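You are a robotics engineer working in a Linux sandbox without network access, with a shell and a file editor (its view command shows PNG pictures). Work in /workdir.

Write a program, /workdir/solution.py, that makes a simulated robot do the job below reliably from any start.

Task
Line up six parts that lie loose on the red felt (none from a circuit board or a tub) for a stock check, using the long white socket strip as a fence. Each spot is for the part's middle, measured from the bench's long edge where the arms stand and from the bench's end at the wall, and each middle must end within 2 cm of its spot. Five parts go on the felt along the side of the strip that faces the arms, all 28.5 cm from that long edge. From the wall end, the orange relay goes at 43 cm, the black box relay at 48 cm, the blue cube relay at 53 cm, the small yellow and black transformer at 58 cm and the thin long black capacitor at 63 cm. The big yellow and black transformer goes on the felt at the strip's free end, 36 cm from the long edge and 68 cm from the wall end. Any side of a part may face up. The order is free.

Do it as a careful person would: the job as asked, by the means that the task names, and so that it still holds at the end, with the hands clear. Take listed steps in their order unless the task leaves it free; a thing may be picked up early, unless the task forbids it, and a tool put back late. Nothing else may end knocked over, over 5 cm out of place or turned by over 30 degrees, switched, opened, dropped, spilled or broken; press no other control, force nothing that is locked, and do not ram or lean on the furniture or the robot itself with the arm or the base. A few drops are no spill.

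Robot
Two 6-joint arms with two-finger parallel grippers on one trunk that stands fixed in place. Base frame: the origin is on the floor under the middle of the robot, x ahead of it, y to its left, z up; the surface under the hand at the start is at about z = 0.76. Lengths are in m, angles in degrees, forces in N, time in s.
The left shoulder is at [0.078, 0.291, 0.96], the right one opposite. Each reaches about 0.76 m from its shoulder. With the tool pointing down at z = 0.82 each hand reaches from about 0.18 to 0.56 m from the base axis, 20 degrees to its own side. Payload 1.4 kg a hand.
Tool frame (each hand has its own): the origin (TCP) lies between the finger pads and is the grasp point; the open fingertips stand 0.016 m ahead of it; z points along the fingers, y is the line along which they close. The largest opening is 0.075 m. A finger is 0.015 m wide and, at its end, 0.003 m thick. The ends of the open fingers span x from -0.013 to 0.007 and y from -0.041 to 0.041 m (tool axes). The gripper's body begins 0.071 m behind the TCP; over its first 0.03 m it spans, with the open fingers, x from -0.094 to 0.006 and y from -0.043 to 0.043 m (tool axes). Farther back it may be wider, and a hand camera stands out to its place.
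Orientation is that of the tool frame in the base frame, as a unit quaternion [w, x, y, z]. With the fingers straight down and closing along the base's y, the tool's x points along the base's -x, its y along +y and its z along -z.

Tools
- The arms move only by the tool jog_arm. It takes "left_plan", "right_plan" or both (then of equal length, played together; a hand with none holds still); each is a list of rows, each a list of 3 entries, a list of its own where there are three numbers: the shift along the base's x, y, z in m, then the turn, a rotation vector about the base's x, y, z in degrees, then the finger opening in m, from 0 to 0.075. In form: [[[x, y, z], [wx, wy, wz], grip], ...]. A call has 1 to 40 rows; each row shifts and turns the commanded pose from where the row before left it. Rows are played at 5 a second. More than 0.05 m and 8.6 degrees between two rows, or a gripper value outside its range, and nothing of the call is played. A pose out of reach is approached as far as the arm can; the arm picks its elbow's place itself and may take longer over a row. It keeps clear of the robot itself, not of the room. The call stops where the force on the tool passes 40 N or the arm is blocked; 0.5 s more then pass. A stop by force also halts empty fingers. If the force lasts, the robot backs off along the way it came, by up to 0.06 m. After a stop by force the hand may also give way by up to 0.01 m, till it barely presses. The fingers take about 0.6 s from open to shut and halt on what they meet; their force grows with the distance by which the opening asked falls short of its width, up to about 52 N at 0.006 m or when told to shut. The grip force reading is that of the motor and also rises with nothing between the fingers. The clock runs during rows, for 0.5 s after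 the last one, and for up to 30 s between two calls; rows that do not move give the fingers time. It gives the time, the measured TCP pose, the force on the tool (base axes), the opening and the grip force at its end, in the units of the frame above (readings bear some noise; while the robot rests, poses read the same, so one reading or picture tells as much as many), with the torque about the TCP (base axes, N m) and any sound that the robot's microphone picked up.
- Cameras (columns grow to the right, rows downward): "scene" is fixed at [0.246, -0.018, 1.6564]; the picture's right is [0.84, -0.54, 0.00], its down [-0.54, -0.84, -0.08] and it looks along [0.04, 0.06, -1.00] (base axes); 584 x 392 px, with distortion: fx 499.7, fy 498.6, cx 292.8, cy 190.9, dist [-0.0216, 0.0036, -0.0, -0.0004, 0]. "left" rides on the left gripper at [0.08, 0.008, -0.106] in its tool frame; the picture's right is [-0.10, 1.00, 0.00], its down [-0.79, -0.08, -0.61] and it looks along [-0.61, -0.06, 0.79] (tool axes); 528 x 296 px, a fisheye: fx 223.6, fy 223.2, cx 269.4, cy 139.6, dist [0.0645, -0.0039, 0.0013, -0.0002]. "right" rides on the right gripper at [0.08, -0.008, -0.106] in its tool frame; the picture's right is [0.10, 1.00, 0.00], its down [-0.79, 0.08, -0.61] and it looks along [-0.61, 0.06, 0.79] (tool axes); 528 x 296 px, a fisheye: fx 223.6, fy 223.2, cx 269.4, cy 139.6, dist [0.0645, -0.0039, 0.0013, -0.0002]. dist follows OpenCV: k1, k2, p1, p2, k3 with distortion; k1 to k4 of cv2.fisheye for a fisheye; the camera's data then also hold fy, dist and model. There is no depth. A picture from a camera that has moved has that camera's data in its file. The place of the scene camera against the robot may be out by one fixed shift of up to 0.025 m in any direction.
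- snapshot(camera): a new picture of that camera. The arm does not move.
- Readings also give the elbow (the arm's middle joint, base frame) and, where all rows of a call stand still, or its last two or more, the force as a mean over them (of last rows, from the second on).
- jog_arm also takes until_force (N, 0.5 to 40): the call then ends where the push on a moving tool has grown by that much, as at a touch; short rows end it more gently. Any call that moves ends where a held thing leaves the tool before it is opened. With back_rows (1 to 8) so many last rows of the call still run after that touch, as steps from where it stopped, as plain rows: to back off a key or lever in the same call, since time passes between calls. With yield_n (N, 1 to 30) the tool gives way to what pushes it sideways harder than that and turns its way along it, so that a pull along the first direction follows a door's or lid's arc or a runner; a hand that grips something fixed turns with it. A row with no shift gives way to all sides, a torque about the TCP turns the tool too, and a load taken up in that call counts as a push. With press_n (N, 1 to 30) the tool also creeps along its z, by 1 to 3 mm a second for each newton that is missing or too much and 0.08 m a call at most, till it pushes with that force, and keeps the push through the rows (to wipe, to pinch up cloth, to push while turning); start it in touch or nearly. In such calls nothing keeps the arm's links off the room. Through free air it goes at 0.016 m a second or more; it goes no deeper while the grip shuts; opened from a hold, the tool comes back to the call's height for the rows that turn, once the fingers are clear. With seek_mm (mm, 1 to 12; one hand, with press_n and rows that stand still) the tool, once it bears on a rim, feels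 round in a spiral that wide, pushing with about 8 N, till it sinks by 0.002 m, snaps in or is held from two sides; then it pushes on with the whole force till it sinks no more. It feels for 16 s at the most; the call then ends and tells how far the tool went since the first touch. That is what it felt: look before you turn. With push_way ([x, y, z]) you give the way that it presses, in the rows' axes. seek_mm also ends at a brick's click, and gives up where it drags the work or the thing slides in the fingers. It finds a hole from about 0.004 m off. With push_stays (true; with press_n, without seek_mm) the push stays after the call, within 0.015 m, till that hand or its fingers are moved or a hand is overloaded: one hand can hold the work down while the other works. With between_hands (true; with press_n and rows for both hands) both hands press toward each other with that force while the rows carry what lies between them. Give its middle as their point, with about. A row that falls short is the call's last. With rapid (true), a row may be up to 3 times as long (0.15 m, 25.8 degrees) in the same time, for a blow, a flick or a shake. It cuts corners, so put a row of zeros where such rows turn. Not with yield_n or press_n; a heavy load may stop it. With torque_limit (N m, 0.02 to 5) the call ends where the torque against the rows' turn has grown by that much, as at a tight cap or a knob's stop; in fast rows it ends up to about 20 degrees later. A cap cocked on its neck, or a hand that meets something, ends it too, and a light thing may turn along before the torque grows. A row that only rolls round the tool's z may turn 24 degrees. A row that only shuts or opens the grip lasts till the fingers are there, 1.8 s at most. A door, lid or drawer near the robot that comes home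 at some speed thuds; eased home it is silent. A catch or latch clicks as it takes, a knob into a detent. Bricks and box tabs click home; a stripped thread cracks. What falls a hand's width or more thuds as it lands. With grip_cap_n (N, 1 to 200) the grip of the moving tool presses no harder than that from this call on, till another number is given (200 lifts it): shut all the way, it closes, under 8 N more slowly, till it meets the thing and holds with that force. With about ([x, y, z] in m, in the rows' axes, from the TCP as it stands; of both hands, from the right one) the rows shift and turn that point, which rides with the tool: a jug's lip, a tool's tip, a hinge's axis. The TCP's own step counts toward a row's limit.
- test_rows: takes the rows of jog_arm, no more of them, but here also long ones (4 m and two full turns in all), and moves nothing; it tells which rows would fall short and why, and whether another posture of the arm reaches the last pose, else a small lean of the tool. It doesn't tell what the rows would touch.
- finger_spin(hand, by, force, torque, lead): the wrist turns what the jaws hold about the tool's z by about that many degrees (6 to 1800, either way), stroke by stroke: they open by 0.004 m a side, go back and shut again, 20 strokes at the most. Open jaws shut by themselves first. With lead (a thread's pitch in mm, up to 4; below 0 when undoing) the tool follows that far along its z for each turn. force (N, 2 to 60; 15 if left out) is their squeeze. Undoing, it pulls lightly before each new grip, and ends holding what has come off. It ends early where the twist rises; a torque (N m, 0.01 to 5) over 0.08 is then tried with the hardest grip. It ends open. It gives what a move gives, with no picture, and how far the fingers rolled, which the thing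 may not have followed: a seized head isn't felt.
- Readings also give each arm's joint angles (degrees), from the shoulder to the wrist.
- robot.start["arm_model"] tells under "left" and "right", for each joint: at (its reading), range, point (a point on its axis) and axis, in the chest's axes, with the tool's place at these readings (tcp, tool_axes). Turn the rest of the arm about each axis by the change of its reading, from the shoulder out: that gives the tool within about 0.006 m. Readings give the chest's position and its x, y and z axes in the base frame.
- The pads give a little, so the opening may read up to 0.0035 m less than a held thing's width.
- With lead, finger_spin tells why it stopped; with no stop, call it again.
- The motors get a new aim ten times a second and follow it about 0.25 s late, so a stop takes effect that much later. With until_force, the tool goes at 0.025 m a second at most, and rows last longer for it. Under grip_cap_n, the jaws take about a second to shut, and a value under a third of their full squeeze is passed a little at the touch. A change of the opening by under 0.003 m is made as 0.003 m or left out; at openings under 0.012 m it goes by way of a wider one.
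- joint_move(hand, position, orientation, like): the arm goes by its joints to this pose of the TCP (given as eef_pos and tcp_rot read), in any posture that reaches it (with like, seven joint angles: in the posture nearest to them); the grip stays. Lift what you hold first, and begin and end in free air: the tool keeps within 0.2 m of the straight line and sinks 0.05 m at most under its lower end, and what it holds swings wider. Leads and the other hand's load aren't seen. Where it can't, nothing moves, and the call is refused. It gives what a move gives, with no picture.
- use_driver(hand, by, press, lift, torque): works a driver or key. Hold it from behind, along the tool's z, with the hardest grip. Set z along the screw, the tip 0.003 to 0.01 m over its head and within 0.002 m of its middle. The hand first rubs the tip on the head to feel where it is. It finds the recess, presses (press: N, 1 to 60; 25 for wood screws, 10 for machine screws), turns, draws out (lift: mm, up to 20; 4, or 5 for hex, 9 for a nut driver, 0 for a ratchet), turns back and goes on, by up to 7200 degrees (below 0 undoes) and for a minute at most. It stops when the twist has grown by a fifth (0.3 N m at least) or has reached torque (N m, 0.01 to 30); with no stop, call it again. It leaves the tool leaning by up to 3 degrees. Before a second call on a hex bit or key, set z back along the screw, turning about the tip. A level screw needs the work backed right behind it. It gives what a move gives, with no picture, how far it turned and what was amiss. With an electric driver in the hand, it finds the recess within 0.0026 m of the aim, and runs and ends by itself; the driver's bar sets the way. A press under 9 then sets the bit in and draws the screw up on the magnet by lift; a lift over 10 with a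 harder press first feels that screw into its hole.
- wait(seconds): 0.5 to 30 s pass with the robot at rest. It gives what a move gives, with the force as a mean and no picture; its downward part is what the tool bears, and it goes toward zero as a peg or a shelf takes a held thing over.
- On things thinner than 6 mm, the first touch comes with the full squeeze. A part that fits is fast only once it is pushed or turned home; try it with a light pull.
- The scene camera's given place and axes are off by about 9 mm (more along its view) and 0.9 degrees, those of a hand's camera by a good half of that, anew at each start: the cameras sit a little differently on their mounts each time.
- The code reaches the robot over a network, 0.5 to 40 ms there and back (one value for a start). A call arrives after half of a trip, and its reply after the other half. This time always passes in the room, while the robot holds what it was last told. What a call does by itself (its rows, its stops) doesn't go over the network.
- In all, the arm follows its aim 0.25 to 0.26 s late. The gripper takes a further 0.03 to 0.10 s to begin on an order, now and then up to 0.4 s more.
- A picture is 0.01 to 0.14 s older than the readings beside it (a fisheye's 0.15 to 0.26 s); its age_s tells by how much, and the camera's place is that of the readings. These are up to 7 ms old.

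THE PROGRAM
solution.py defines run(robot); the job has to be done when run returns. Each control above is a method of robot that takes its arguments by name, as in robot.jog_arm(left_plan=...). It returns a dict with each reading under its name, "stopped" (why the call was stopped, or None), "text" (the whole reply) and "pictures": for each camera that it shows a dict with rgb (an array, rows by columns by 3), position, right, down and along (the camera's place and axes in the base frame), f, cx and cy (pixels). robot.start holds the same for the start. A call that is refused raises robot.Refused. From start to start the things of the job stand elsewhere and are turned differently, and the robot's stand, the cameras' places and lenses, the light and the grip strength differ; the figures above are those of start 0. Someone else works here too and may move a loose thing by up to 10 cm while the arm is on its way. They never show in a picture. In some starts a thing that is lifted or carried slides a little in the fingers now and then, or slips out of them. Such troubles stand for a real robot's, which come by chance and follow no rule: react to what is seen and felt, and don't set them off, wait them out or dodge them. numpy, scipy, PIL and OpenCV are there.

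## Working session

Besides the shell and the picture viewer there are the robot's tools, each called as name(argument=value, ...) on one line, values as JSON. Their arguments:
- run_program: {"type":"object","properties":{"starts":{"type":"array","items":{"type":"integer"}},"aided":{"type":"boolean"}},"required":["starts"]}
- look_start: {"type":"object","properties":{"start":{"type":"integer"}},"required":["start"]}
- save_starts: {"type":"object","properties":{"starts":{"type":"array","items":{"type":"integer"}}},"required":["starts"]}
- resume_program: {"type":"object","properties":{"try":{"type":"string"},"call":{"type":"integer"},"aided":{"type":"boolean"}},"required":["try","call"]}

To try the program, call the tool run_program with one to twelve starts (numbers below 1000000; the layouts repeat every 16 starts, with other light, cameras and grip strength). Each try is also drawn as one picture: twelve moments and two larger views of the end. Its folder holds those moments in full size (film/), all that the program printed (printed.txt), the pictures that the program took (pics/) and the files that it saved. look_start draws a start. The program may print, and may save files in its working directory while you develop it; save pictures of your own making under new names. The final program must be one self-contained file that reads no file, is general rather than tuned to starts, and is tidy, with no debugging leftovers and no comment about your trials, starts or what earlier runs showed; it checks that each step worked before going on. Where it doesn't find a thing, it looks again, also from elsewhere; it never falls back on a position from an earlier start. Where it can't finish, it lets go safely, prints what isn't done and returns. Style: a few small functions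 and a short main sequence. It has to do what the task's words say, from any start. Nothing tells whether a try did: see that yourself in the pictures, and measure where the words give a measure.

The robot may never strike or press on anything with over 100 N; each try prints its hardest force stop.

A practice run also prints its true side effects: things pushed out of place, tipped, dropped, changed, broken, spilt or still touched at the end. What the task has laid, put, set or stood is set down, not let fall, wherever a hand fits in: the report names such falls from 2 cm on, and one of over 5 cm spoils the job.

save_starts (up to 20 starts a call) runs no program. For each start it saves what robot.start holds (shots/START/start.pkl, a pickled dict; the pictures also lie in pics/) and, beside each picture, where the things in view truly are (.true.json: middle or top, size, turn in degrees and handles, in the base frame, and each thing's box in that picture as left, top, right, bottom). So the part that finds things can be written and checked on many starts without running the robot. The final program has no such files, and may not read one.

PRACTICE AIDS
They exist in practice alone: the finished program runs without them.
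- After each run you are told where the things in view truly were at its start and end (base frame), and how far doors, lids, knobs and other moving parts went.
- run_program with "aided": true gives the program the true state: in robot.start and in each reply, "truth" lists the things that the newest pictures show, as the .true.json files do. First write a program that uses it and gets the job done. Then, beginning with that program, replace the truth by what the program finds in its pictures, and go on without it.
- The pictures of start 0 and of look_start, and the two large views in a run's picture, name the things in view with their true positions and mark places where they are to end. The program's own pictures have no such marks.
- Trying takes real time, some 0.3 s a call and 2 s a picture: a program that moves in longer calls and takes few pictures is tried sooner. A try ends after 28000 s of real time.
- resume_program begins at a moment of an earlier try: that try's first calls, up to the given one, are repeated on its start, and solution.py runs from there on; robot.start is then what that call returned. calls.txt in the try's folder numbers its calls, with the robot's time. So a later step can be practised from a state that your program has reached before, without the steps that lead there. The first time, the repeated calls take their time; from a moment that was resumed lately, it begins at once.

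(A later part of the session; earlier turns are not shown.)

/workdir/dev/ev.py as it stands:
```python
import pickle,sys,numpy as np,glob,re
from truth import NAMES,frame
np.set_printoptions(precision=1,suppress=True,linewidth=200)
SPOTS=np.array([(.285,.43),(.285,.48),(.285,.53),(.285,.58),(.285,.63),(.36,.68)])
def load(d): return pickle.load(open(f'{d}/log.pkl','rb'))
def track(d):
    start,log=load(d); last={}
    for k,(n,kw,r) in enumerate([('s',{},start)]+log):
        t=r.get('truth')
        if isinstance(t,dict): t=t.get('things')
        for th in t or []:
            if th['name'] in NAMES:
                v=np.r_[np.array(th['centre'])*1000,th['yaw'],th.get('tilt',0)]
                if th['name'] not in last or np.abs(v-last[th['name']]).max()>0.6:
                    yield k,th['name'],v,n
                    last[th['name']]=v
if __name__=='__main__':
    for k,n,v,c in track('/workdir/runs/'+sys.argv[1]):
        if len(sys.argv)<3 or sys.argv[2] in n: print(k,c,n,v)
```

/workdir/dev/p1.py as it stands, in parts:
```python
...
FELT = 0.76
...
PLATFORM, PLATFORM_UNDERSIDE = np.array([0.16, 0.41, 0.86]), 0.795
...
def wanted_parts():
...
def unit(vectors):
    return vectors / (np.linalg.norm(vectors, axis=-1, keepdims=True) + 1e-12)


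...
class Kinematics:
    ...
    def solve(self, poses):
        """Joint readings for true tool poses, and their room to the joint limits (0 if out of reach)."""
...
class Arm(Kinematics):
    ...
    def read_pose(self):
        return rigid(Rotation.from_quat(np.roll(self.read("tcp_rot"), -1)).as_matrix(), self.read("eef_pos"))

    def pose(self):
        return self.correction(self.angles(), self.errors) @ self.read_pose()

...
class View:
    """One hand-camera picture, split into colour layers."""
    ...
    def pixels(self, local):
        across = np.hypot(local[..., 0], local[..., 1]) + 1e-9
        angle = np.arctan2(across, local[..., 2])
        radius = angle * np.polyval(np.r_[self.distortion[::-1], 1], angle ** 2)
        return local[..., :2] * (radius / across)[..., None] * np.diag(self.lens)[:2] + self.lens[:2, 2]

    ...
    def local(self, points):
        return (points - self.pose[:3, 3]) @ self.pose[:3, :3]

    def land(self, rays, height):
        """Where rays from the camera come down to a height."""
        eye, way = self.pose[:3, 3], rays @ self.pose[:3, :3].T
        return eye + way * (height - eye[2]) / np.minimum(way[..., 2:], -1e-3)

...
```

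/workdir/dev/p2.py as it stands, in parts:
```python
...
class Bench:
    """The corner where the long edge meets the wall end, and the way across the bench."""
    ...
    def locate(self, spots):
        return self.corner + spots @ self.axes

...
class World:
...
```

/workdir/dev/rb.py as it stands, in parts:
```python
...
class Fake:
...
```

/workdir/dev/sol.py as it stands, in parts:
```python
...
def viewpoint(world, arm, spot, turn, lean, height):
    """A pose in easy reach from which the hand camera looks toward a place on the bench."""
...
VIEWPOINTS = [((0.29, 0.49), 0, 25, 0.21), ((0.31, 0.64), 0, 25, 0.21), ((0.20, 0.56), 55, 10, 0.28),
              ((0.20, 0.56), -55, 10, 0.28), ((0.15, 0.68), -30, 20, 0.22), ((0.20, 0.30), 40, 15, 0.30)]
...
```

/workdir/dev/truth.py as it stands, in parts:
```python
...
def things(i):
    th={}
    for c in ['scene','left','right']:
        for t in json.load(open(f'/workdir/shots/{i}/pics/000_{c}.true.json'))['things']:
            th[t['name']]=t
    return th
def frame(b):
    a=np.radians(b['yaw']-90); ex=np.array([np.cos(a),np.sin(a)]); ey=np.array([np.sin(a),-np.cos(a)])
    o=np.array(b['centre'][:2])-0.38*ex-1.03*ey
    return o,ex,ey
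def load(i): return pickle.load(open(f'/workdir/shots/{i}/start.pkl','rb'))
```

```bash
cd /workdir/dev; cat p3.py; cat build.sh; cat devtail.py
```

```text
# ---------------------------------------------------------------- planning

@dataclass
class Plan:
    cost: float
    arm: Arm
    part: Part
    pick: np.ndarray
    place: np.ndarray
    width: float


def combinations(*values):
    return [grid.ravel() for grid in np.meshgrid(*values)]


def hand_points(width, slack):
    """Tool-frame points on the wedge-shaped fingers, opened round each width, and on the camera."""
    depth, along, outward, side = combinations([0, 0.008, 0.016, 0.027, 0.04, 0.055, 0.07], [0, 0.3, 0.65, 1],
                                               [0, 1], [-1, 1])
    across = side * (np.asarray(width)[..., None] / 2 + outward * (slack + 0.003 + 0.5 * depth))
    fingers = np.stack(np.broadcast_arrays(0.007 - along * (0.02 + 0.7 * depth), across, 0.016 - depth), -1)
    camera = CAMERA + np.transpose(combinations([-0.018, 0.018], [-0.025, 0, 0.025], [0.015, -0.02, -0.06]))
    body = np.transpose(combinations([-0.094, -0.05, 0.006], [-0.045, 0.045], [-0.071]))
    rest = np.r_[camera, body]
    return np.concatenate([fingers, np.broadcast_to(rest, fingers.shape[:-2] + rest.shape)], -2)


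def load_points(part):
    """Points round the foot of a part that is held in line with the hand: (ahead, aside, up)."""
    half = part.size[:2] / 2 if part.slender else part.size[[0, 0]] / 2
    return np.transpose(combinations([-1, 0, 1], [-1, 0, 1], [0])) * np.r_[half, 0]


def ahead(headings):
    return about_z(headings)[..., 0]


def grip_poses(part, places, headings, leans):
    """Tool poses that put the pads on either side of a part, with the fingertips just clear of the felt."""
    turn = tool_turn(headings, leans)
    lowest = (turn[:, 2] @ np.transpose([(0.007, 0, 0.016), (-0.013, 0, 0.016)])).min(1)
    tip_height = max(0.003, part.size[2] - 0.017)
    return rigid(turn, np.c_[places - 0.01 * turn[:, :2, 2], FELT + tip_height - lowest])


def hover(poses):
    """Drawn back along the fingers to where the hand camera sees the place well."""
    poses = poses.copy()
    poses[..., :3, 3] += poses[..., :3, 2] * HOVER_HEIGHT / poses[..., 2:3, 2]
    return poses


def reach_cost(world, arm, poses):
    room = np.minimum(arm.solve(poses)[1], arm.solve(hover(poses))[1] + 3)
    other = next(a for a in world.arms if a is not arm)
    apart = np.linalg.norm(poses[:, :2, 3] - rest_pose(world, other)[:2, 3], axis=1)
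    cost = 3 * ramp(room, 22, 5) + 4 * ramp(apart, 0.26, 0.19) + np.abs(tool_angles(poses)[:, 1] - 20) / 25
    return np.where((room > 5) & (apart > 0.19), cost, np.inf)


def gap_cost(gap):
    return np.where(gap > 0, 5 * ramp(gap, 0.008, 0), np.inf)


def pick_options(world, arm, part):
    """Grips on the part where it lies: poses, the widths they close on, how far short of its middle, and costs."""
    twists, leans, setbacks = combinations(np.arange(-180, 180, 15), np.arange(-30, 50, 5), [0, 0.006, 0.01])
    headings = (part.stay.yaw + twists + 180) % 360 - 180
    centre, (cos, sin) = part.stay.centre, np.abs([np.cos(np.radians(twists)), np.sin(np.radians(twists))])
    poses = grip_poses(part, (centre - setbacks[:, None] * ahead(headings))[:, :2], headings, leans)
    widths = sin * part.size[0] + cos * part.size[1]
    # Close square to the faces: across a slender part, and not on pins.
    cost = 8 * sin * cos + 10 * part.slender * sin ** 2 + (0.5 + 7 * part.side_pins) * cos ** 2 + setbacks / 0.0025
    cost += reach_cost(world, arm, poses) + np.where(np.abs(headings) < 165, 0, np.inf)
    cost += np.abs(headings - tool_angles(arm.pose())[0]) / 150
    for used, heading in part.tried:
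        cost += 1 + 2 * (used is arm) * (np.abs(headings - heading) < 35)
    poses, widths, setbacks, cost = (array[cost < 25] for array in (poses, widths, setbacks, cost))
    eyes = carry(hover(poses), CAMERA[None])
    sight = centre + (eyes - centre) * np.linspace(0.1, 0.6, 11)[:, None]
    cost += gap_cost(world.clearance(carry(poses, hand_points(widths, GRIP_SLACK)), part))
    return poses, widths, setbacks, cost + 5 * ramp(world.clearance(sight, part), 0.008, -0.004)


def place_options(world, arm, part, targets, target_costs):
    """Ways to set the part down at one of some bench places: poses and their costs."""
    which, headings, leans = combinations(np.arange(len(targets)), np.arange(-150, 151, 15), np.arange(-30, 50, 5))
    places = world.bench.locate(targets)[which]
    poses = grip_poses(part, places, headings, leans)
    cost = reach_cost(world, arm, poses) + target_costs[which]
    poses, places, headings, cost = (array[np.isfinite(cost)] for array in (poses, places, headings, cost))
    width = part.size[1 if part.slender else 0]
    load = np.c_[places, np.full(len(places), FELT)][:, None] + load_points(part) @ about_z(-headings)
    points = np.concatenate([carry(poses, hand_points(width, RELEASE_SLACK)), load], 1)
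    return poses, cost + gap_cost(world.clearance(points, part))


def way_is_clear(world, part, pick, place, width):
    path = waypoints(raised(pick, CARRY_HEIGHT), raised(place, CARRY_HEIGHT), 0.01)
    foot = np.r_[part.stay.centre[:2], FELT] + load_points(part) @ about_z(-tool_angles(pick)[0])
    points = np.r_[hand_points(width, 0), carry(np.linalg.inv(pick), foot)]
    return world.clearance(carry(path, points), part).min() > 0.002


def plan_move(world, arm, part, targets, target_costs):
    """The cheapest way for this arm to take the part to one of the targets, or None."""
    picks, widths, setbacks, pick_costs = pick_options(world, arm, part)
    if not np.isfinite(pick_costs).any():
        return None
    places, place_costs = place_options(world, arm, part, targets, target_costs)
    if not len(places):
        return None
    (pick_headings, pick_leans, _), (place_headings, place_leans, _) = tool_angles(picks).T, tool_angles(places).T
    tipping = np.abs(pick_leans[:, None] - place_leans)
    costs = (pick_costs[:, None] + place_costs + np.where(tipping < 16, tipping / 6, np.inf)
             + np.abs(pick_headings[:, None] - place_headings) / 200)
    for best in np.argsort(costs, axis=None)[:60]:
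        i, j = np.unravel_index(best, costs.shape)
        place = raised(places[j], 0.5 * part.size[0] * np.sin(np.radians(tipping[i, j])))
        place = shifted(place, -setbacks[i] * ahead(place_headings[j]))
        if np.isfinite(costs[i, j]) and way_is_clear(world, part, picks[i], place, widths[i]):
            return Plan(costs[i, j], arm, part, picks[i], place, widths[i])
    return None


def plan_to_spot(world, arm, part):
    nudges = np.array([(0, 0), (-5, 0), (0, 4), (0, -4), (-9, 0), (0, 7), (0, -7), (-6, 5), (-6, -5)]) / 1000
    costs = np.linalg.norm(nudges, axis=1) / 0.003 + 12 * world.hems_in_stray(part, world.bench.locate(part.spot))
    return plan_move(world, arm, part, part.spot + nudges, costs)


def plan_aside(world, arm, part):
    """To open felt in the middle, from where the part is easier to take and is in nothing's way."""
    targets = np.transpose(combinations([0.12, 0.18], np.arange(0.44, 0.72, 0.05)))
    targets = targets[np.linalg.norm(targets - world.bench.measure(part.stay.centre), axis=1) > 0.05]
    return plan_move(world, arm, part, targets, np.linalg.norm(targets - part.spot, axis=1) / 0.05)


def cheapest(plans):
    return min(filter(None, plans), key=lambda plan: plan.cost - 200 * plan.part.size[2], default=None)


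# ---------------------------------------------------------------- looking and handling

def rest_pose(world, arm):
    """Up and out to the arm's own side, but well off the wall."""
    places = np.c_[np.full(4, 0.28), np.sign(arm.base[1]) * np.array([0.3, 0.26, 0.22, 0.18])]
    clear = [place for place in places if world.bench and world.bench.measure(place)[1] > 0.285]
    return rigid(tool_turn(0, 10), np.r_[clear[0] if clear else places[-1], 0.98])


def rest(world, arm):
    if arm.distance_to(rest_pose(world, arm)) > 0.03:
        arm.move(rest_pose(world, arm), step=0.04)


def look_from(world, arm, pose):
    for other in world.arms:
        if other is not arm:
            rest(world, other)
    arm.move(pose, step=0.04)
    if arm.read("opening") < OPEN - 0.003:
        arm.set_fingers(OPEN)
    world.add(arm.photograph())
    return world.views[-1]


def viewpoint(world, arm, spot, turn, lean, height):
    """A pose in easy reach from which the hand camera looks toward a place on the bench."""
    target = np.r_[world.bench.locate(np.array(spot)), FELT]
    way = target[:2] - arm.base
    tool = tool_turn(np.degrees(np.arctan2(way[1], way[0])) + turn, lean)
    sight = tool @ (-0.34, 0, 0.94)
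    place = target + sight * height / sight[2] - tool @ CAMERA
    place[:2] = world.bench.locate(np.maximum(world.bench.measure(place), (-np.inf, 0.3)))
    out = np.maximum(place[:2], (0.26, -np.inf)) - arm.base
    place[:2] = arm.base + unit(out) * np.clip(np.linalg.norm(out), 0.27, 0.4 + lean / 400)
    return rigid(tool, place)


VIEWPOINTS = [((0.29, 0.49), 0, 25, 0.21), ((0.31, 0.64), 0, 25, 0.21), ((0.20, 0.56), 55, 10, 0.28),
              ((0.20, 0.56), -55, 10, 0.28), ((0.15, 0.68), -30, 20, 0.22), ((0.20, 0.30), 40, 15, 0.30)]


def get_bearings(world):
    """Look round until the bench's corner is known, then all over the felt with both hands."""
    rest(world, world.arms[0])
    for aside, headings in ((0.17, (-60, 0, 60)), (0.27, (-100, 0, 100))):
        for arm, heading in itertools.product(world.arms, headings):
            look_from(world, arm, rigid(tool_turn(heading, 15), (0.34, np.sign(arm.base[1]) * aside, 0.98)))
        world.find_bench()
        if world.bench:
            for arm, view in itertools.product(world.arms[::-1], VIEWPOINTS):
                look_from(world, arm, viewpoint(world, arm, *view))
            world.find_bench()
            return


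def count_parts(world, swing):
    """Look over the felt until every part has been seen afresh; returns those that were not."""
    fresh, unseen = [], world.parts
    for arm, (spot, turn, lean, height) in itertools.product(world.arms, VIEWPOINTS):
        if unseen:
            fresh.append(look_from(world, arm, viewpoint(world, arm, spot, turn + swing, lean, height)))
            unseen = [part for part in world.parts if not any(part.seen_in(view) for view in fresh)]
    return unseen


def line_up_on(world, plan, planner):
    """Hover over the part and look, planning anew until the grip rests on a close picture."""
    for _ in range(4):
        view = look_from(world, plan.arm, hover(plan.pick))
        if not plan.part.seen_in(view):
            return None
        sighting = plan.part.stay.sightings[-1]
        plan.part.stay.centre = sighting.centre
        plan = planner(world, plan.arm, plan.part)
        if not plan or (plan.arm.distance_to(hover(plan.pick)) < 0.05 and sighting.distance < 0.32
                        and np.linalg.norm(turn_between(plan.arm.pose(), plan.pick)) < 35):
            return plan
    return None


def lower(arm, goal):
    """Come straight down, the last stretch slowly; True if the hand got there or met the felt just short of it."""
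    arm.move(raised(goal, 0.015), step=0.012, within=0.004)
    if not arm.move(goal, step=0.005, within=0.003, tries=1) and arm.distance_to(goal) < 0.01:
        arm.move(goal, tries=1)
    return arm.distance_to(goal) < 0.0065


def holds(arm, part):
    return part.size.min() - 0.006 < arm.read("opening") < np.hypot(*part.size[:2]) + 0.003


def let_go(arm, on_pins):
    """Open and rise. A finger can wedge between pins, so after a grip on them rock it free first."""
    arm.set_fingers(arm.read("opening") + 2 * RELEASE_SLACK + 0.002)
    pose = arm.pose()
    for tilt in (12, -12, 0) if on_pins else ():
        arm.move(rigid(tool_turn(*tool_angles(pose) + (0, 0, tilt)), pose[:3, 3] - (0, 0, abs(tilt) / 4000)), tries=1)
    arm.move(raised(pose, CARRY_HEIGHT), step=0.01)


def transfer(world, plan):
    """Pick the part up and set it down as planned; False if any step fails."""
    arm, part = plan.arm, plan.part
    arm.move(hover(plan.pick))
    arm.set_fingers(plan.width + 2 * GRIP_SLACK)
    if not (arm.move(raised(plan.pick, CARRY_HEIGHT), step=0.02, within=0.005, tries=3) and lower(arm, plan.pick)):
        arm.move(raised(plan.pick, CARRY_HEIGHT), step=0.01)
        return False
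    arm.set_fingers(0)
    on_pins = part.side_pins and abs(ahead(part.stay.yaw) @ plan.pick[:3, 1]) < 0.85
    in_hand, part.stay = carry(np.linalg.inv(plan.pick), part.stay.centre[None]), None
    arrived = all(holds(arm, part) and arm.move(raised(pose, CARRY_HEIGHT), step=step, within=0.008, tries=3)
                  for pose, step in ((plan.pick, 0.008), (plan.place, 0.02)))
    if holds(arm, part):
        if not arrived:
            arm.move(raised(plan.pick, CARRY_HEIGHT), step=0.02)
        lower(arm, plan.place if arrived else plan.pick)
    done = holds(arm, part) and arrived
    if done:
        world.note(part, carry(arm.pose(), in_hand)[0], [])
    let_go(arm, on_pins)
    return done


def handle(world, plan, planner):
    """One attempt at a part, ending with a look at the result."""
    arm, part, heading = plan.arm, plan.part, tool_angles(plan.pick)[0]
    plan = line_up_on(world, plan, planner)
    part.tried.append((arm, heading))
    if plan:
        transfer(world, plan)
        look_from(world, arm, hover(raised(arm.pose(), -CARRY_HEIGHT)))


def next_move(world):
    """The best move to a spot, else one that makes room, with the planner that found it."""
    world.map_obstacles()
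    strays = world.strays()
    in_the_way = [part for part in world.parts if part.stay and world.hems_in_stray(part, part.stay.centre[:2])]
    for planner, parts, tries in ((plan_to_spot, strays, 8), (plan_aside, strays, 6), (plan_aside, in_the_way, 6)):
        plan = cheapest(planner(world, arm, part) for arm in world.arms for part in parts if len(part.tried) < tries)
        if plan:
            return plan, planner
    return None


def line_up(world):
    """Work until a fresh count shows every part on its spot; returns the parts that it does not."""
    for swing in (0, 25, -25, 45, -45) * 2:
        located = [part for part in world.parts if part.stay]
        while all(part.stay for part in located) and (move := next_move(world)):
            handle(world, *move)
        unseen = count_parts(world, swing)
        undone = [part for part in world.parts if part in unseen or not world.on_spot(part)]
        if not undone:
            break
    return undone


def run(robot):
    world = World([Arm(robot, "left"), Arm(robot, "right")], wanted_parts())
    get_bearings(world)
    undone = line_up(world) if world.bench else world.parts
    for arm in world.arms:
        rest(world, arm)
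    for part in undone:
        print(f"Not done: the {part.name} was not seen on its spot.")
#!/bin/bash
cd /workdir/dev
cat p1.py p2.py p3.py > sol.py
cat sol.py devtail.py > soldev.py
if [ "$1" = final ]; then cp sol.py ../solution.py; else cp soldev.py ../solution.py; fi
python -c "import ast;ast.parse(open('/workdir/solution.py').read())"; wc -l sol.py


# ================================================================ DEV ONLY
import pickle as _pickle, time as _time, traceback as _tb, copy as _copy
np.set_printoptions(precision=3, suppress=True, linewidth=200)
_EV = []
_ST = dict(robot=None, depth=0)


def _ev(*a):
    r = _ST["robot"]
    _EV.append(f"[{len(r.log):3d} t{r.now:6.1f}] " + "  " * _ST["depth"] + " ".join(str(x) for x in a))


def _pack(reply):
    out = dict(reply)
    if out.get("pictures"):
        out["pictures"] = {c: dict(p, rgb=cv2.imencode(".png", np.ascontiguousarray(p["rgb"]))[1].tobytes()) for c, p in out["pictures"].items()}
    return out


class _Proxy:
    def __init__(self, robot):
        self._r, self.start, self.Refused, self.log, self.now = robot, robot.start, robot.Refused, [], 0.0
        self.world = None

    def __getattr__(self, name):
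        def call(**kw):
            try:
                reply = getattr(self._r, name)(**kw)
            except self.Refused as e:
                _ev("REFUSED", name, e)
                raise
            self.log.append((name, kw, _pack(reply)))
            self.now = reply.get("time_s", self.now)
            if reply.get("stopped"):
                _ev("STOPPED", name, reply["stopped"], {k: v for k, v in kw.items() if "plan" not in k})
            return reply
        return call


def _pose(p):
    return f"{np.round(p[:3, 3] * 1000).astype(int).tolist()} {np.round(tool_angles(p)).astype(int).tolist()}"


def _show(x):
    if isinstance(x, Plan):
        return f"<{x.part.name} {x.arm.side} cost {x.cost:.1f} pick {_pose(x.pick)} place {_pose(x.place)} w {x.width * 1000:.0f}>"
    if isinstance(x, np.ndarray) and x.shape == (4, 4):
        return _pose(x)
    if isinstance(x, Arm):
        return x.side
    if isinstance(x, Part):
        return x.name
    if isinstance(x, (World, View)):
        return ""
    if isinstance(x, (list, tuple)):
        return "(" + ", ".join(_show(y) for y in x) + ")"
    return getattr(x, "__name__", None) or (f"{x:.4g}" if isinstance(x, float) else str(x))


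def _trace(fn, after=None, pre=True):
    def wrapped(*a, **k):
        if pre:
            _ev(fn.__name__, *map(_show, a), *(f"{n}={_show(v)}" for n, v in k.items()))
        _ST["depth"] += 1
        try:
            out = fn(*a, **k)
        finally:
            _ST["depth"] -= 1
        text = after(out, *a, **k) if after else _show(out)
        if text:
            _ev("->" if pre else "*", fn.__name__, text)
        return out
    wrapped.__name__ = fn.__name__
    return wrapped


def _after_move(out, arm, goal, **k):
    return (f"{arm.side} {_pose(goal)} ok={out} miss {np.round((arm.pose() - goal)[:3, 3] * 1000, 1)} "
            f"rot {np.linalg.norm(turn_between(arm.pose(), goal)):.1f} F {arm.read('wrist_force')} open {arm.read('opening') * 1000:.1f}")


def _after_add(out, world, view):
    _ST["robot"].world = world
    seen = [f"{p.name[:5]}{p.stay.sightings[-1].match:.2f}{np.round(p.stay.centre[:2] * 1000).astype(int).tolist()}y{p.stay.yaw:.0f}"
            + ("NEW" if len(p.stay.sightings) == 1 else "") for p in world.parts if p.seen_in(view)]
    return f"#{len(world.views) - 1} {view.arm.side} " + " ".join(seen) + " lost:" + ",".join(p.name for p in world.parts if not p.stay)


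Arm.move = _trace(Arm.move, _after_move, pre=False)
Arm.set_fingers = _trace(Arm.set_fingers, lambda o, arm, w, **k: f"{arm.side} {w * 1000:.1f} -> {arm.read('opening') * 1000:.1f} force {arm.read('gripper_force')} F {arm.read('wrist_force')}", pre=False)
World.add = _trace(World.add, _after_add, pre=False)
World.find_bench = _trace(World.find_bench, lambda o, w: str(w.bench and w.bench.values), pre=False)
for _n in ("get_bearings", "count_parts", "line_up_on", "lower", "transfer", "handle", "next_move", "let_go"):
    if _n in globals():
        globals()[_n] = _trace(globals()[_n])
_run = run


def run(robot):
    r = _ST["robot"] = _Proxy(robot)
    t0 = _time.time()
    try:
        _run(r)
    except Exception:
        print(_tb.format_exc()[-1500:])
    w = r.world
    if w is not None:
        for arm in w.arms:
            _ev("errors", arm.side, np.round(arm.errors * np.r_[[1] * 6, [1000] * 3, [1] * 3, [1000] * 3, 1, 1], 1))
        if w.bench:
            _ev("bench", w.bench.values)
            for p in w.parts:
                _ev("final", p.name, p.stay and (np.round(p.stay.centre * 1000, 1), np.round((w.bench.measure(p.stay.centre) - p.spot) * 1000, 1)))
    if type(robot).__name__ != "Replay":
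        open("events.txt", "w").write("\n".join(_EV) + "\n")
        _pickle.dump((_pack(r.start), r.log), open("log.pkl", "wb"))
        n = sum("] " in e and e.split("] ", 1)[1].lstrip().startswith("transfer") for e in _EV)
        print(f"calls {len(r.log)} views {len(w.views) if w else 0} transfers {n} stops {sum('STOPPED' in e or 'REFUSED' in e for e in _EV)} robot {r.now:.0f}s real {_time.time() - t0:.0f}s")
```

```bash
cd /workdir/dev; cat rb.py x16.py cache.py res.py truth.py; ls ../runs | tail -40; cat ../runs/015_start2008/events.txt
```

```text
import pickle,cv2,numpy as np
import sol
from sol import *
from truth import NAMES,frame
np.set_printoptions(precision=3,suppress=True,linewidth=200)
def unpack(r):
    r=dict(r)
    if r.get('pictures'): r['pictures']={c:dict(p,rgb=cv2.imdecode(np.frombuffer(p['rgb'],'u1'),1)) for c,p in r['pictures'].items()}
    return r
class Fake:
    def __init__(s,start): s.start=start
def bench_calls(d):
    import re
    return [int(re.match(r'\[ *(\d+)',l)[1]) for l in open(f'/workdir/runs/{d}/events.txt') if 'find_bench' in l]
def rebuild(d,upto=10**9,verbose=False):
    benches=bench_calls(d)
    start,log=pickle.load(open(f'/workdir/runs/{d}/log.pkl','rb'))
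    rob=Fake(unpack(start)); w=World([Arm(rob,'left'),Arm(rob,'right')],wanted_parts()); last=start; w.raw=[]
    for k,(n,kw,r) in enumerate(log[:upto]):
        if n=='snapshot':
            arm=w.arms[kw['camera']=='right']; arm.reading=last; pic=unpack(r)['pictures'][arm.side]
            w.add(View(arm,pic)); w.raw.append(pic['rgb'])
            if k+1 in benches: w.find_bench()
            if verbose: print(k+1,len(w.views)-1,arm.side,[p.name[:5] for p in w.parts if p.seen_in(w.views[-1])])
        else: last=r
    for arm in w.arms: arm.reading=last
    w.start=start; w.log=log
    return w
def truth(w,upto=0):
    th={}
    for r in [w.start]+[x[2] for x in w.log[:upto]]:
        for t in r.get('truth') or []: th[t['name']]=t
    return th
def show_room(w,name='t.png',extra=()):
    im=np.clip(128+w.room*4000,0,255).astype('u1'); im=cv2.cvtColor(im,cv2.COLOR_GRAY2BGR); im[w.room<0]=(0,0,120)
    for p in [p.stay.centre for p in w.parts if p.stay]+list(extra):
        i,j=(np.array(p[:2])-FLOOR_PLAN[0,0,:2])/CELL; cv2.circle(im,(int(j),int(i)),2,(0,200,0),-1)
    cv2.imwrite(name,cv2.resize(im[::-1,::-1],None,fx=2,fy=2,interpolation=0))
from rb import *
import sys
d=sys.argv[1]
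w=rebuild(d,int(sys.argv[2]) if len(sys.argv)>2 else 10**9); I=[]
for v,rgb in list(zip(w.views,w.raw))[:12]:
    im=rgb[...,::-1].copy()
    for r,p in zip(v.outline,v.outline_planes):
        x,y=v.pixels(r); cv2.circle(im,(int(x),int(y)),1,(0,255,0) if p.any() else (255,0,0),-1)
    I.append(im)
I+=[I[0]*0]*(-len(I)%3)
cv2.imwrite('t.png',np.vstack([np.hstack(I[k:k+3]) for k in range(0,len(I),3)]))
# rebuild world quickly and cache views' poses
import sys,os
from rb import *
def fast(d,every=6):
    f=f'/workdir/runs/{d}/poses.pkl'
    start,log=pickle.load(open(f'/workdir/runs/{d}/log.pkl','rb'))
    rob=Fake(unpack(start)); w=World([Arm(rob,'left'),Arm(rob,'right')],wanted_parts()); w.start=start; w.log=log
    import re
    ev=open(f'/workdir/runs/{d}/events.txt').read()
    for arm in w.arms:
        e=np.array(re.search(r'errors %s \[(.*?)\]'%arm.side,ev,re.S)[1].split(),float); arm.errors=e/np.r_[[1]*6,[1000]*3,[1]*3,[1000]*3,1,1]
    w.bench=Bench(*np.array(re.search(r'\] bench \[(.*?)\]',ev)[1].split(),float))
    return w
def view_at(w,k):
    while w.log[k-1][0]!='snapshot': k+=1
    arm=w.arms[w.log[k-1][1]['camera']=='right']; arm.reading=w.log[k-2][2]; pic=unpack(w.log[k-1][2])['pictures'][arm.side]
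    v=View(arm,pic); v.pose=w.camera_poses([v],arm.errors)[0]; v.rgb=pic['rgb']; v.k=k
    return v
def snaps(w,a=0,b=10**9): return [k+1 for k,x in enumerate(w.log) if x[0]=='snapshot' and a<=k+1<=b]
def crop(v,c,r=0.03,n=120):
    px=v.pixels(v.local(np.array(c))); h=max(8,int(r/np.linalg.norm(v.local(np.array(c)))*223))
    if not (0<px[0]<528 and 0<px[1]<296): return None
    M=np.array([[2*h/n,0,px[0]-h],[0,2*h/n,px[1]-h]])
    f=lambda im:cv2.warpAffine(im,M,(n,n),flags=cv2.WARP_INVERSE_MAP|cv2.INTER_LINEAR)
    L=np.dstack([v.layers['blue'],v.layers['dark'],v.layers['felt']*0.5])*255
    return np.vstack([np.clip(f(v.rgb[...,::-1])*1.4,0,255),f(L)]).astype('u1')
# end errors (aided runs): true uv error per part, and estimate-minus-truth
import sys,glob,os,re
from ev import *
for d in sorted(glob.glob(f'/workdir/runs/{sys.argv[1]}*')):
    start,log=load(d); th={}
    for r in [start]+[x[2] for x in log]:
        for t in r.get('truth') or []: th[t['name']]=t
    ev=open(d+'/events.txt').read(); fin=[re.findall(r'array\(\[(.*?)\]\)',l) for l in ev.split('\n') if '] final' in l]
    est=np.array([[float(x) for x in f[1].split(',')] if f else [np.nan]*2 for f in fin])
    if not th: print(os.path.basename(d),'est',np.linalg.norm(est,axis=1).round()); continue
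    o,ex,ey=frame(th['repair bench']); E=np.array([[(th[n]['centre'][:2]-o)@ex,(th[n]['centre'][:2]-o)@ey] for n in NAMES])-SPOTS; E*=1000
    print(os.path.basename(d),'err',np.linalg.norm(E,axis=1).round().astype(int),'est-true',(est-E).mean(0),'sd',(est-E).std(0),'tilt',[round(th[n].get('tilt',0)) for n in NAMES],'fails',ev.count('transfer False'),ev.count('line_up_on None'),ev.count('lower False'))
import json,pickle,numpy as np
NAMES=['orange power relay','black relay','blue relay','small yellow transformer','long black capacitor','spare transformer']
def things(i):
    th={}
    for c in ['scene','left','right']:
        for t in json.load(open(f'/workdir/shots/{i}/pics/000_{c}.true.json'))['things']:
            th[t['name']]=t
    return th
def frame(b):
    a=np.radians(b['yaw']-90); ex=np.array([np.cos(a),np.sin(a)]); ey=np.array([np.sin(a),-np.cos(a)])
    o=np.array(b['centre'][:2])-0.38*ex-1.03*ey
    return o,ex,ey
def load(i): return pickle.load(open(f'/workdir/shots/{i}/start.pkl','rb'))
007_start3
007_start7
007_start8
007_start9
008_start10
008_start13
008_start15
008_start2
008_start8
009_start33
009_start34
009_start36
009_start37
009_start38
009_start40
009_start46
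009_start47
010_start1001
010_start1005
010_start1007
010_start1011
010_start42
010_start43
010_start44
010_start52
011_start44
012_start44
013_start44
014_start1005
014_start1007
014_start2000
014_start2004
014_start2009
014_start2014
015_start1002
015_start1007
015_start1013
015_start2003
015_start2008
015_start2021
[  0 t   0.0] get_bearings 
[  2 t   2.9]   * move left [280, 180, 980] [0, 10, 0] ok=False miss [-1.9 16.1 -6.5] rot 1.9 F [-2.3  2.5 -1.8] open 74.9
[  3 t   6.0]   * move right [280, -180, 980] [0, 10, 0] ok=True miss [0.  0.4 0.8] rot 0.2 F [1.6 1.9 0.8] open 74.9
[  4 t  10.0]   * move left [340, 170, 980] [-60, 15, 0] ok=True miss [ 1.1 -0.5  0.6] rot 0.4 F [-3.6  1.  -2.7] open 74.9
[  6 t  11.0]   * add #0 left  lost:orange relay,black relay,blue relay,small transformer,capacitor,big transformer
[  7 t  15.6]   * move left [340, 170, 980] [0, 15, 0] ok=True miss [ 0.2 -0.5 -1.3] rot 0.5 F [-1.6  2.8 -1.8] open 74.9
[  9 t  16.6]   * add #1 left small0.95[358, 270]y160NEW big t0.88[499, 258]y90NEW lost:orange relay,black relay,blue relay,capacitor
[ 10 t  21.6]   * move left [340, 170, 980] [60, 15, 0] ok=True miss [0.8 1.9 0.2] rot 0.0 F [-1.6  1.5 -0.8] open 74.9
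[ 12 t  22.6]   * add #2 left black0.78[274, 356]y50NEW capac0.85[339, 227]y135NEW big t0.86[490, 260]y90 lost:orange relay,blue relay
[ 13 t  27.5]   * move left [280, 180, 980] [0, 10, 0] ok=True miss [-0.1 -2.2  1.8] rot 0.5 F [ 1.8 -0.5 -0.3] open 74.9
[ 14 t  31.5]   * move right [340, -170, 980] [-60, 15, 0] ok=True miss [-0.2 -1.3 -2. ] rot 0.2 F [-3.  -1.8 -1.5] open 74.9
[ 16 t  32.5]   * add #3 right  lost:orange relay,blue relay
[ 17 t  37.3]   * move right [340, -170, 980] [0, 15, 0] ok=True miss [-0.8  1.5  1.7] rot 0.5 F [2.3 0.4 1.8] open 74.9
[ 19 t  38.3]   * add #4 right  lost:orange relay,blue relay
[ 20 t  43.6]   * move right [340, -170, 980] [60, 15, 0] ok=True miss [ 0.6 -0.6 -1.9] rot 0.5 F [-0.6  0.9  0.6] open 74.9
[ 22 t  44.7]   * add #5 right  lost:orange relay,blue relay
[ 22 t  44.7]   * find_bench None
[ 23 t  51.0]   * move right [280, -180, 980] [0, 10, 0] ok=True miss [-0.2  1.3  1.6] rot 0.5 F [2.9 0.8 0.7] open 74.9
[ 24 t  56.8]   * move left [340, 270, 980] [-100, 15, 0] ok=True miss [-1.4  0.  -1.4] rot 0.3 F [-2.7 -1.  -2.1] open 74.9
[ 26 t  57.8]   * add #6 left orang0.94[192, 210]y150NEW blue 0.85[259, 213]y65NEW capac0.84[334, 233]y130 lost:
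[ 27 t  64.7]   * move left [340, 270, 980] [0, 15, 0] ok=True miss [-0.5  0.4  1.2] rot 0.7 F [-0.1  0.9 -0.3] open 74.9
[ 29 t  65.7]   * add #7 left small0.93[346, 267]y135 big t0.85[483, 256]y90 lost:
[ 30 t  72.5]   * move left [340, 270, 980] [100, 15, 0] ok=True miss [ 1.9  0.3 -1.7] rot 0.8 F [-3.4  0.5 -1.5] open 74.9
[ 32 t  73.6]   * add #8 left black0.83[265, 351]y40 lost:
[ 33 t  80.2]   * move left [280, 180, 980] [0, 10, 0] ok=True miss [-0.3 -0.9  0.2] rot 0.4 F [-1.4  2.  -1.9] open 74.9
[ 34 t  85.9]   * move right [340, -270, 980] [-100, 15, 0] ok=True miss [-0.6 -0.6 -1.7] rot 0.6 F [-3.4  0.4 -2.2] open 74.9
[ 36 t  87.0]   * add #9 right  lost:
[ 37 t  93.2]   * move right [340, -270, 980] [0, 15, 0] ok=True miss [ 0.2 -0.8  1.9] rot 0.7 F [2.3 0.3 0.4] open 74.9
[ 39 t  94.3]   * add #10 right  lost:
[ 40 t 101.0]   * move right [340, -270, 980] [100, 15, 0] ok=True miss [ 0.3  1.6 -1.6] rot 0.3 F [-2.5 -1.2 -2. ] open 74.9
[ 42 t 102.1]   * add #11 right  lost:
[ 42 t 102.1]   * find_bench None
[ 42 t 102.1] -> get_bearings None
[ 43 t 110.3] * move right [280, -180, 980] [0, 10, 0] ok=True miss [-0.  -0.8 -0.5] rot 0.9 F [-3.5 -2.1 -1.7] open 74.9
[ 43 t 110.3] errors left [-0.   0.3  0.1  1.2 -2.   1.4  0.   0.   3.2 -0.  -0.   0.2  0.8 -4.8 -0.9 -0.2  0.2]
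[ 43 t 110.3] errors right [ 0.   0.  -0.   0.   0.  -0.  -0.   0.  -0.   0.   0.  -0.1  0.4 -1.7  7.6 -0.  -0. ]
```

```bash
cd /workdir/dev; export OMP_NUM_THREADS=1; ./build.sh; python x16.py 015_start2008; ls ../runs/015_start2008 ../runs/008_start8 | head -40
```

```text
966 sol.py
../runs/008_start8:
calls.txt
events.txt
film
film.png
log.pkl
obs.pkl
pics
printed.txt
solution.py

../runs/015_start2008:
calls.txt
events.txt
film
film.png
log.pkl
pics
printed.txt
solution.py
```

View /workdir/dev/t.png

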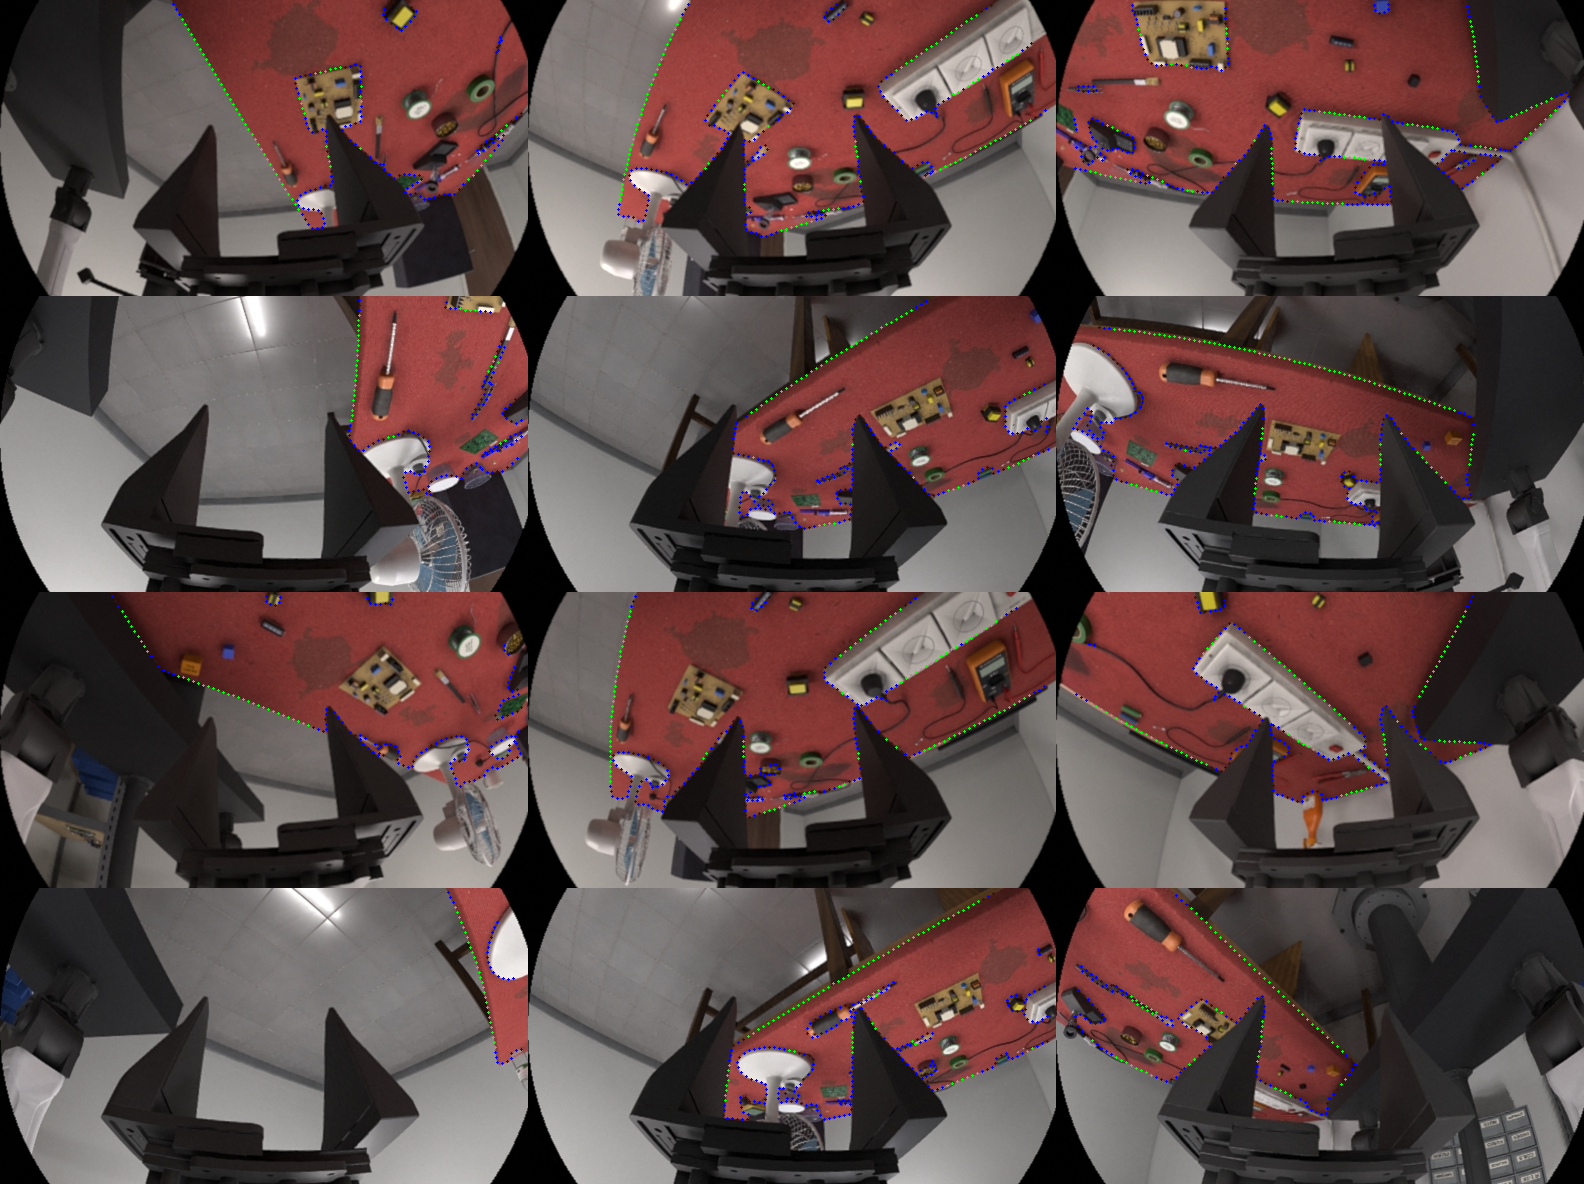

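```bash
cd /workdir/dev; export OMP_NUM_THREADS=1; python res.py 009; python res.py 008; cat > x20.py <<'EOF'
# wall visibility of candidate viewpoints over all layouts
from rb import *
from truth import things,load
import sys
pic=load(0)['pictures']['left']
def setup(i):
    st=load(i); rob=Fake(st); w=World([Arm(rob,'left'),Arm(rob,'right')],wanted_parts())
    o,ex,ey=frame(things(i)['repair bench']); w.bench=Bench(*o,np.degrees(np.arctan2(ex[1],ex[0])))
    return w,st
W=[setup(i) for i in range(16)]
v=View(W[0][0].arms[0],pic); mount=np.linalg.inv(W[0][0].arms[0].read_pose())@v.read_pose
def score(w,arm,pose):
    v.pose=pose@mount
    P=np.c_[w.bench.locate(np.c_[np.arange(0,0.76,0.01),np.zeros(76)]),np.full(76,FELT)]
    L=v.local(P); px=v.pixels(L)
    ok=(px[:,1]>4)&(px[:,1]<292)&(np.hypot(px[:,0]-269,px[:,1]-140)<250)&~((px[:,1]>112)&(np.abs(px[:,0]-272)<60+(px[:,1]-112)*0.9))
    r=unit(L); ok&=np.min([(np.abs(v.land(r,h))-PLATFORM)[:,:2].max(1) for h in (PLATFORM_UNDERSIDE,PLATFORM[2])],0)>0.02
    return int(np.linalg.norm(np.diff(px,axis=0),axis=1)[ok[1:]&ok[:-1]].sum()), int(arm.solve(pose[None])[1][0])
if __name__=='__main__':
  print([ (i,w.bench.values.round(2).tolist()) for i,(w,_) in enumerate(W)])
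  for view in VIEWPOINTS+[((0.25,0.15),t,l,h) for t in (-50,-30,0,30) for l,h in ((30,0.25),(20,0.3))]:
    print(view,[score(w,w.arms[0],viewpoint(w,w.arms[0],*view)) for w,_ in W if 1][::1][5:16])
EOF
python x20.py
```

```text
009_start33 err [3 4 3 5 4 7] est-true [ 0.5 -3.1] sd [1.1 1.6] tilt [0, 0, 0, 0, 90, 0] fails 0 0 1
009_start34 err [6 6 8 7 5 4] est-true [ 3.4 -1.4] sd [3.  1.9] tilt [0, 0, 0, 0, 90, 0] fails 1 0 1
009_start36 err [6 3 6 3 4 8] est-true [2.8 1.7] sd [0.9 2. ] tilt [0, 0, 0, 0, 90, 0] fails 0 0 1
009_start37 err [3 1 4 7 5 3] est-true [1.5 3.6] sd [0.9 1.6] tilt [0, 0, 0, 0, 90, 0] fails 0 0 0
009_start38 err [6 4 3 2 5 3] est-true [0.1 2.5] sd [1.  1.4] tilt [0, 0, 0, 0, 90, 0] fails 1 0 0
009_start40 err [ 6  4 10  4  3  9] est-true [-2.  -0.1] sd [1.5 1.3] tilt [0, 0, 0, 0, 90, 0] fails 0 0 0
009_start46 err [3 2 2 3 9 1] est-true [-0.9  5.6] sd [1.6 0.6] tilt [0, 0, 0, 0, 90, 0] fails 0 0 0
009_start47 err [4 1 1 1 4 5] est-true [-0.   3.7] sd [2.2 0.5] tilt [0, 0, 0, 0, 90, 0] fails 0 0 0
008_start10 err [206  85 234 121 125  96] est-true [ 0.1 -0.1] sd [1.1 0.9] tilt [0, 0, 0, 0, 90, 0] fails 0 0 0
008_start13 err [208  85 133  55 125 147] est-true [ 2.5 -5.7] sd [2.3 1.5] tilt [0, 0, 0, 0, 90, 0] fails 0 0 0
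008_start15 err [193 156 241 111 125 160] est-true [1.3 9.3] sd [1.6 1.4] tilt [0, 0, 0, 0, 90, 0] fails 0 0 0
008_start2 err [171  85 158  32 125 145] est-true [ 1.9 -1.7] sd [0.5 0.6] tilt [0, 0, 0, 0, 90, 0] fails 0 0 0
008_start8 err [262  85 198  89 126  69] est-true [-1.   7.3] sd [1.3 0.6] tilt [0, 0, 0, 0, 90, 0] fails 0 0 0
[(0, [0.19, 0.59, 0.0]), (1, [0.24, 0.64, 0.0]), (2, [0.24, 0.59, 0.0]), (3, [0.19, 0.59, 0.0]), (4, [0.24, 0.64, 0.0]), (5, [0.19, 0.59, 0.0]), (6, [0.24, 0.59, 0.0]), (7, [0.76, 0.28, -45.0]), (8, [-0.21, 0.55, 45.0]), (9, [0.24, 0.69, 0.0]), (10, [0.19, 0.64, 0.0]), (11, [0.19, 0.59, 0.0]), (12, [0.19, 0.59, 0.0]), (13, [0.59, 0.39, -45.0]), (14, [0.14, 0.64, 0.0]), (15, [0.14, 0.64, 0.0])]
((0.29, 0.49), 0, 25, 0.21) [(17, 54), (29, 51), (148, 46), (4, 42), (75, 53), (42, 54), (17, 54), (17, 54), (107, 46), (34, 49), (34, 49)]
((0.31, 0.64), 0, 25, 0.21) [(0, 46), (0, 46), (86, 46), (0, 50), (0, 47), (0, 49), (0, 46), (0, 46), (22, 46), (0, 52), (0, 52)]
((0.2, 0.56), 55, 10, 0.28) [(141, 16), (139, 12), (0, 12), (136, 22), (132, 17), (140, 19), (141, 16), (141, 16), (73, 12), (141, 21), (141, 21)]
((0.2, 0.56), -55, 10, 0.28) [(0, 16), (0, 12), (0, 12), (0, 22), (0, 17), (0, 19), (0, 16), (0, 16), (0, 12), (0, 21), (0, 21)]
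((0.15, 0.68), -30, 20, 0.22) [(0, 38), (0, 35), (0, 35), (0, 44), (0, 42), (0, 41), (0, 38), (0, 38), (0, 34), (0, 43), (0, 43)]
((0.2, 0.3), 40, 15, 0.3) [(118, 20), (110, 20), (0, 10), (88, 13), (72, 20), (95, 20), (118, 20), (118, 20), (63, 10), (111, 19), (111, 19)]
((0.25, 0.15), -50, 30, 0.25) [(86, 42), (82, 43), (102, 30), (83, 45), (130, 39), (114, 40), (86, 43), (86, 43), (118, 37), (124, 41), (124, 41)]
((0.25, 0.15), -50, 20, 0.3) [(121, 27), (116, 27), (126, 13), (110, 29), (146, 26), (134, 26), (121, 27), (121, 27), (138, 14), (138, 26), (138, 26)]
((0.25, 0.15), -30, 30, 0.25) [(153, 46), (150, 46), (171, 39), (154, 41), (177, 44), (163, 45), (153, 46), (153, 46), (176, 45), (165, 46), (165, 46)]
((0.25, 0.15), -30, 20, 0.3) [(161, 29), (163, 30), (173, 19), (169, 27), (172, 29), (172, 29), (161, 29), (161, 29), (174, 20), (168, 29), (168, 29)]
((0.25, 0.15), 0, 30, 0.25) [(175, 44), (169, 44), (93, 42), (171, 31), (158, 47), (179, 45), (175, 44), (175, 44), (162, 47), (178, 45), (178, 45)]
((0.25, 0.15), 0, 20, 0.3) [(167, 28), (168, 29), (71, 21), (166, 21), (155, 30), (170, 28), (167, 28), (167, 28), (158, 21), (170, 28), (170, 28)]
((0.25, 0.15), 30, 30, 0.25) [(142, 33), (142, 35), (16, 33), (98, 19), (141, 38), (141, 35), (142, 33), (142, 33), (136, 31), (156, 33), (156, 33)]
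((0.25, 0.15), 30, 20, 0.3) [(114, 21), (119, 22), (0, 14), (85, 14), (98, 22), (104, 22), (114, 21), (114, 21), (73, 14), (98, 21), (98, 21)]
```

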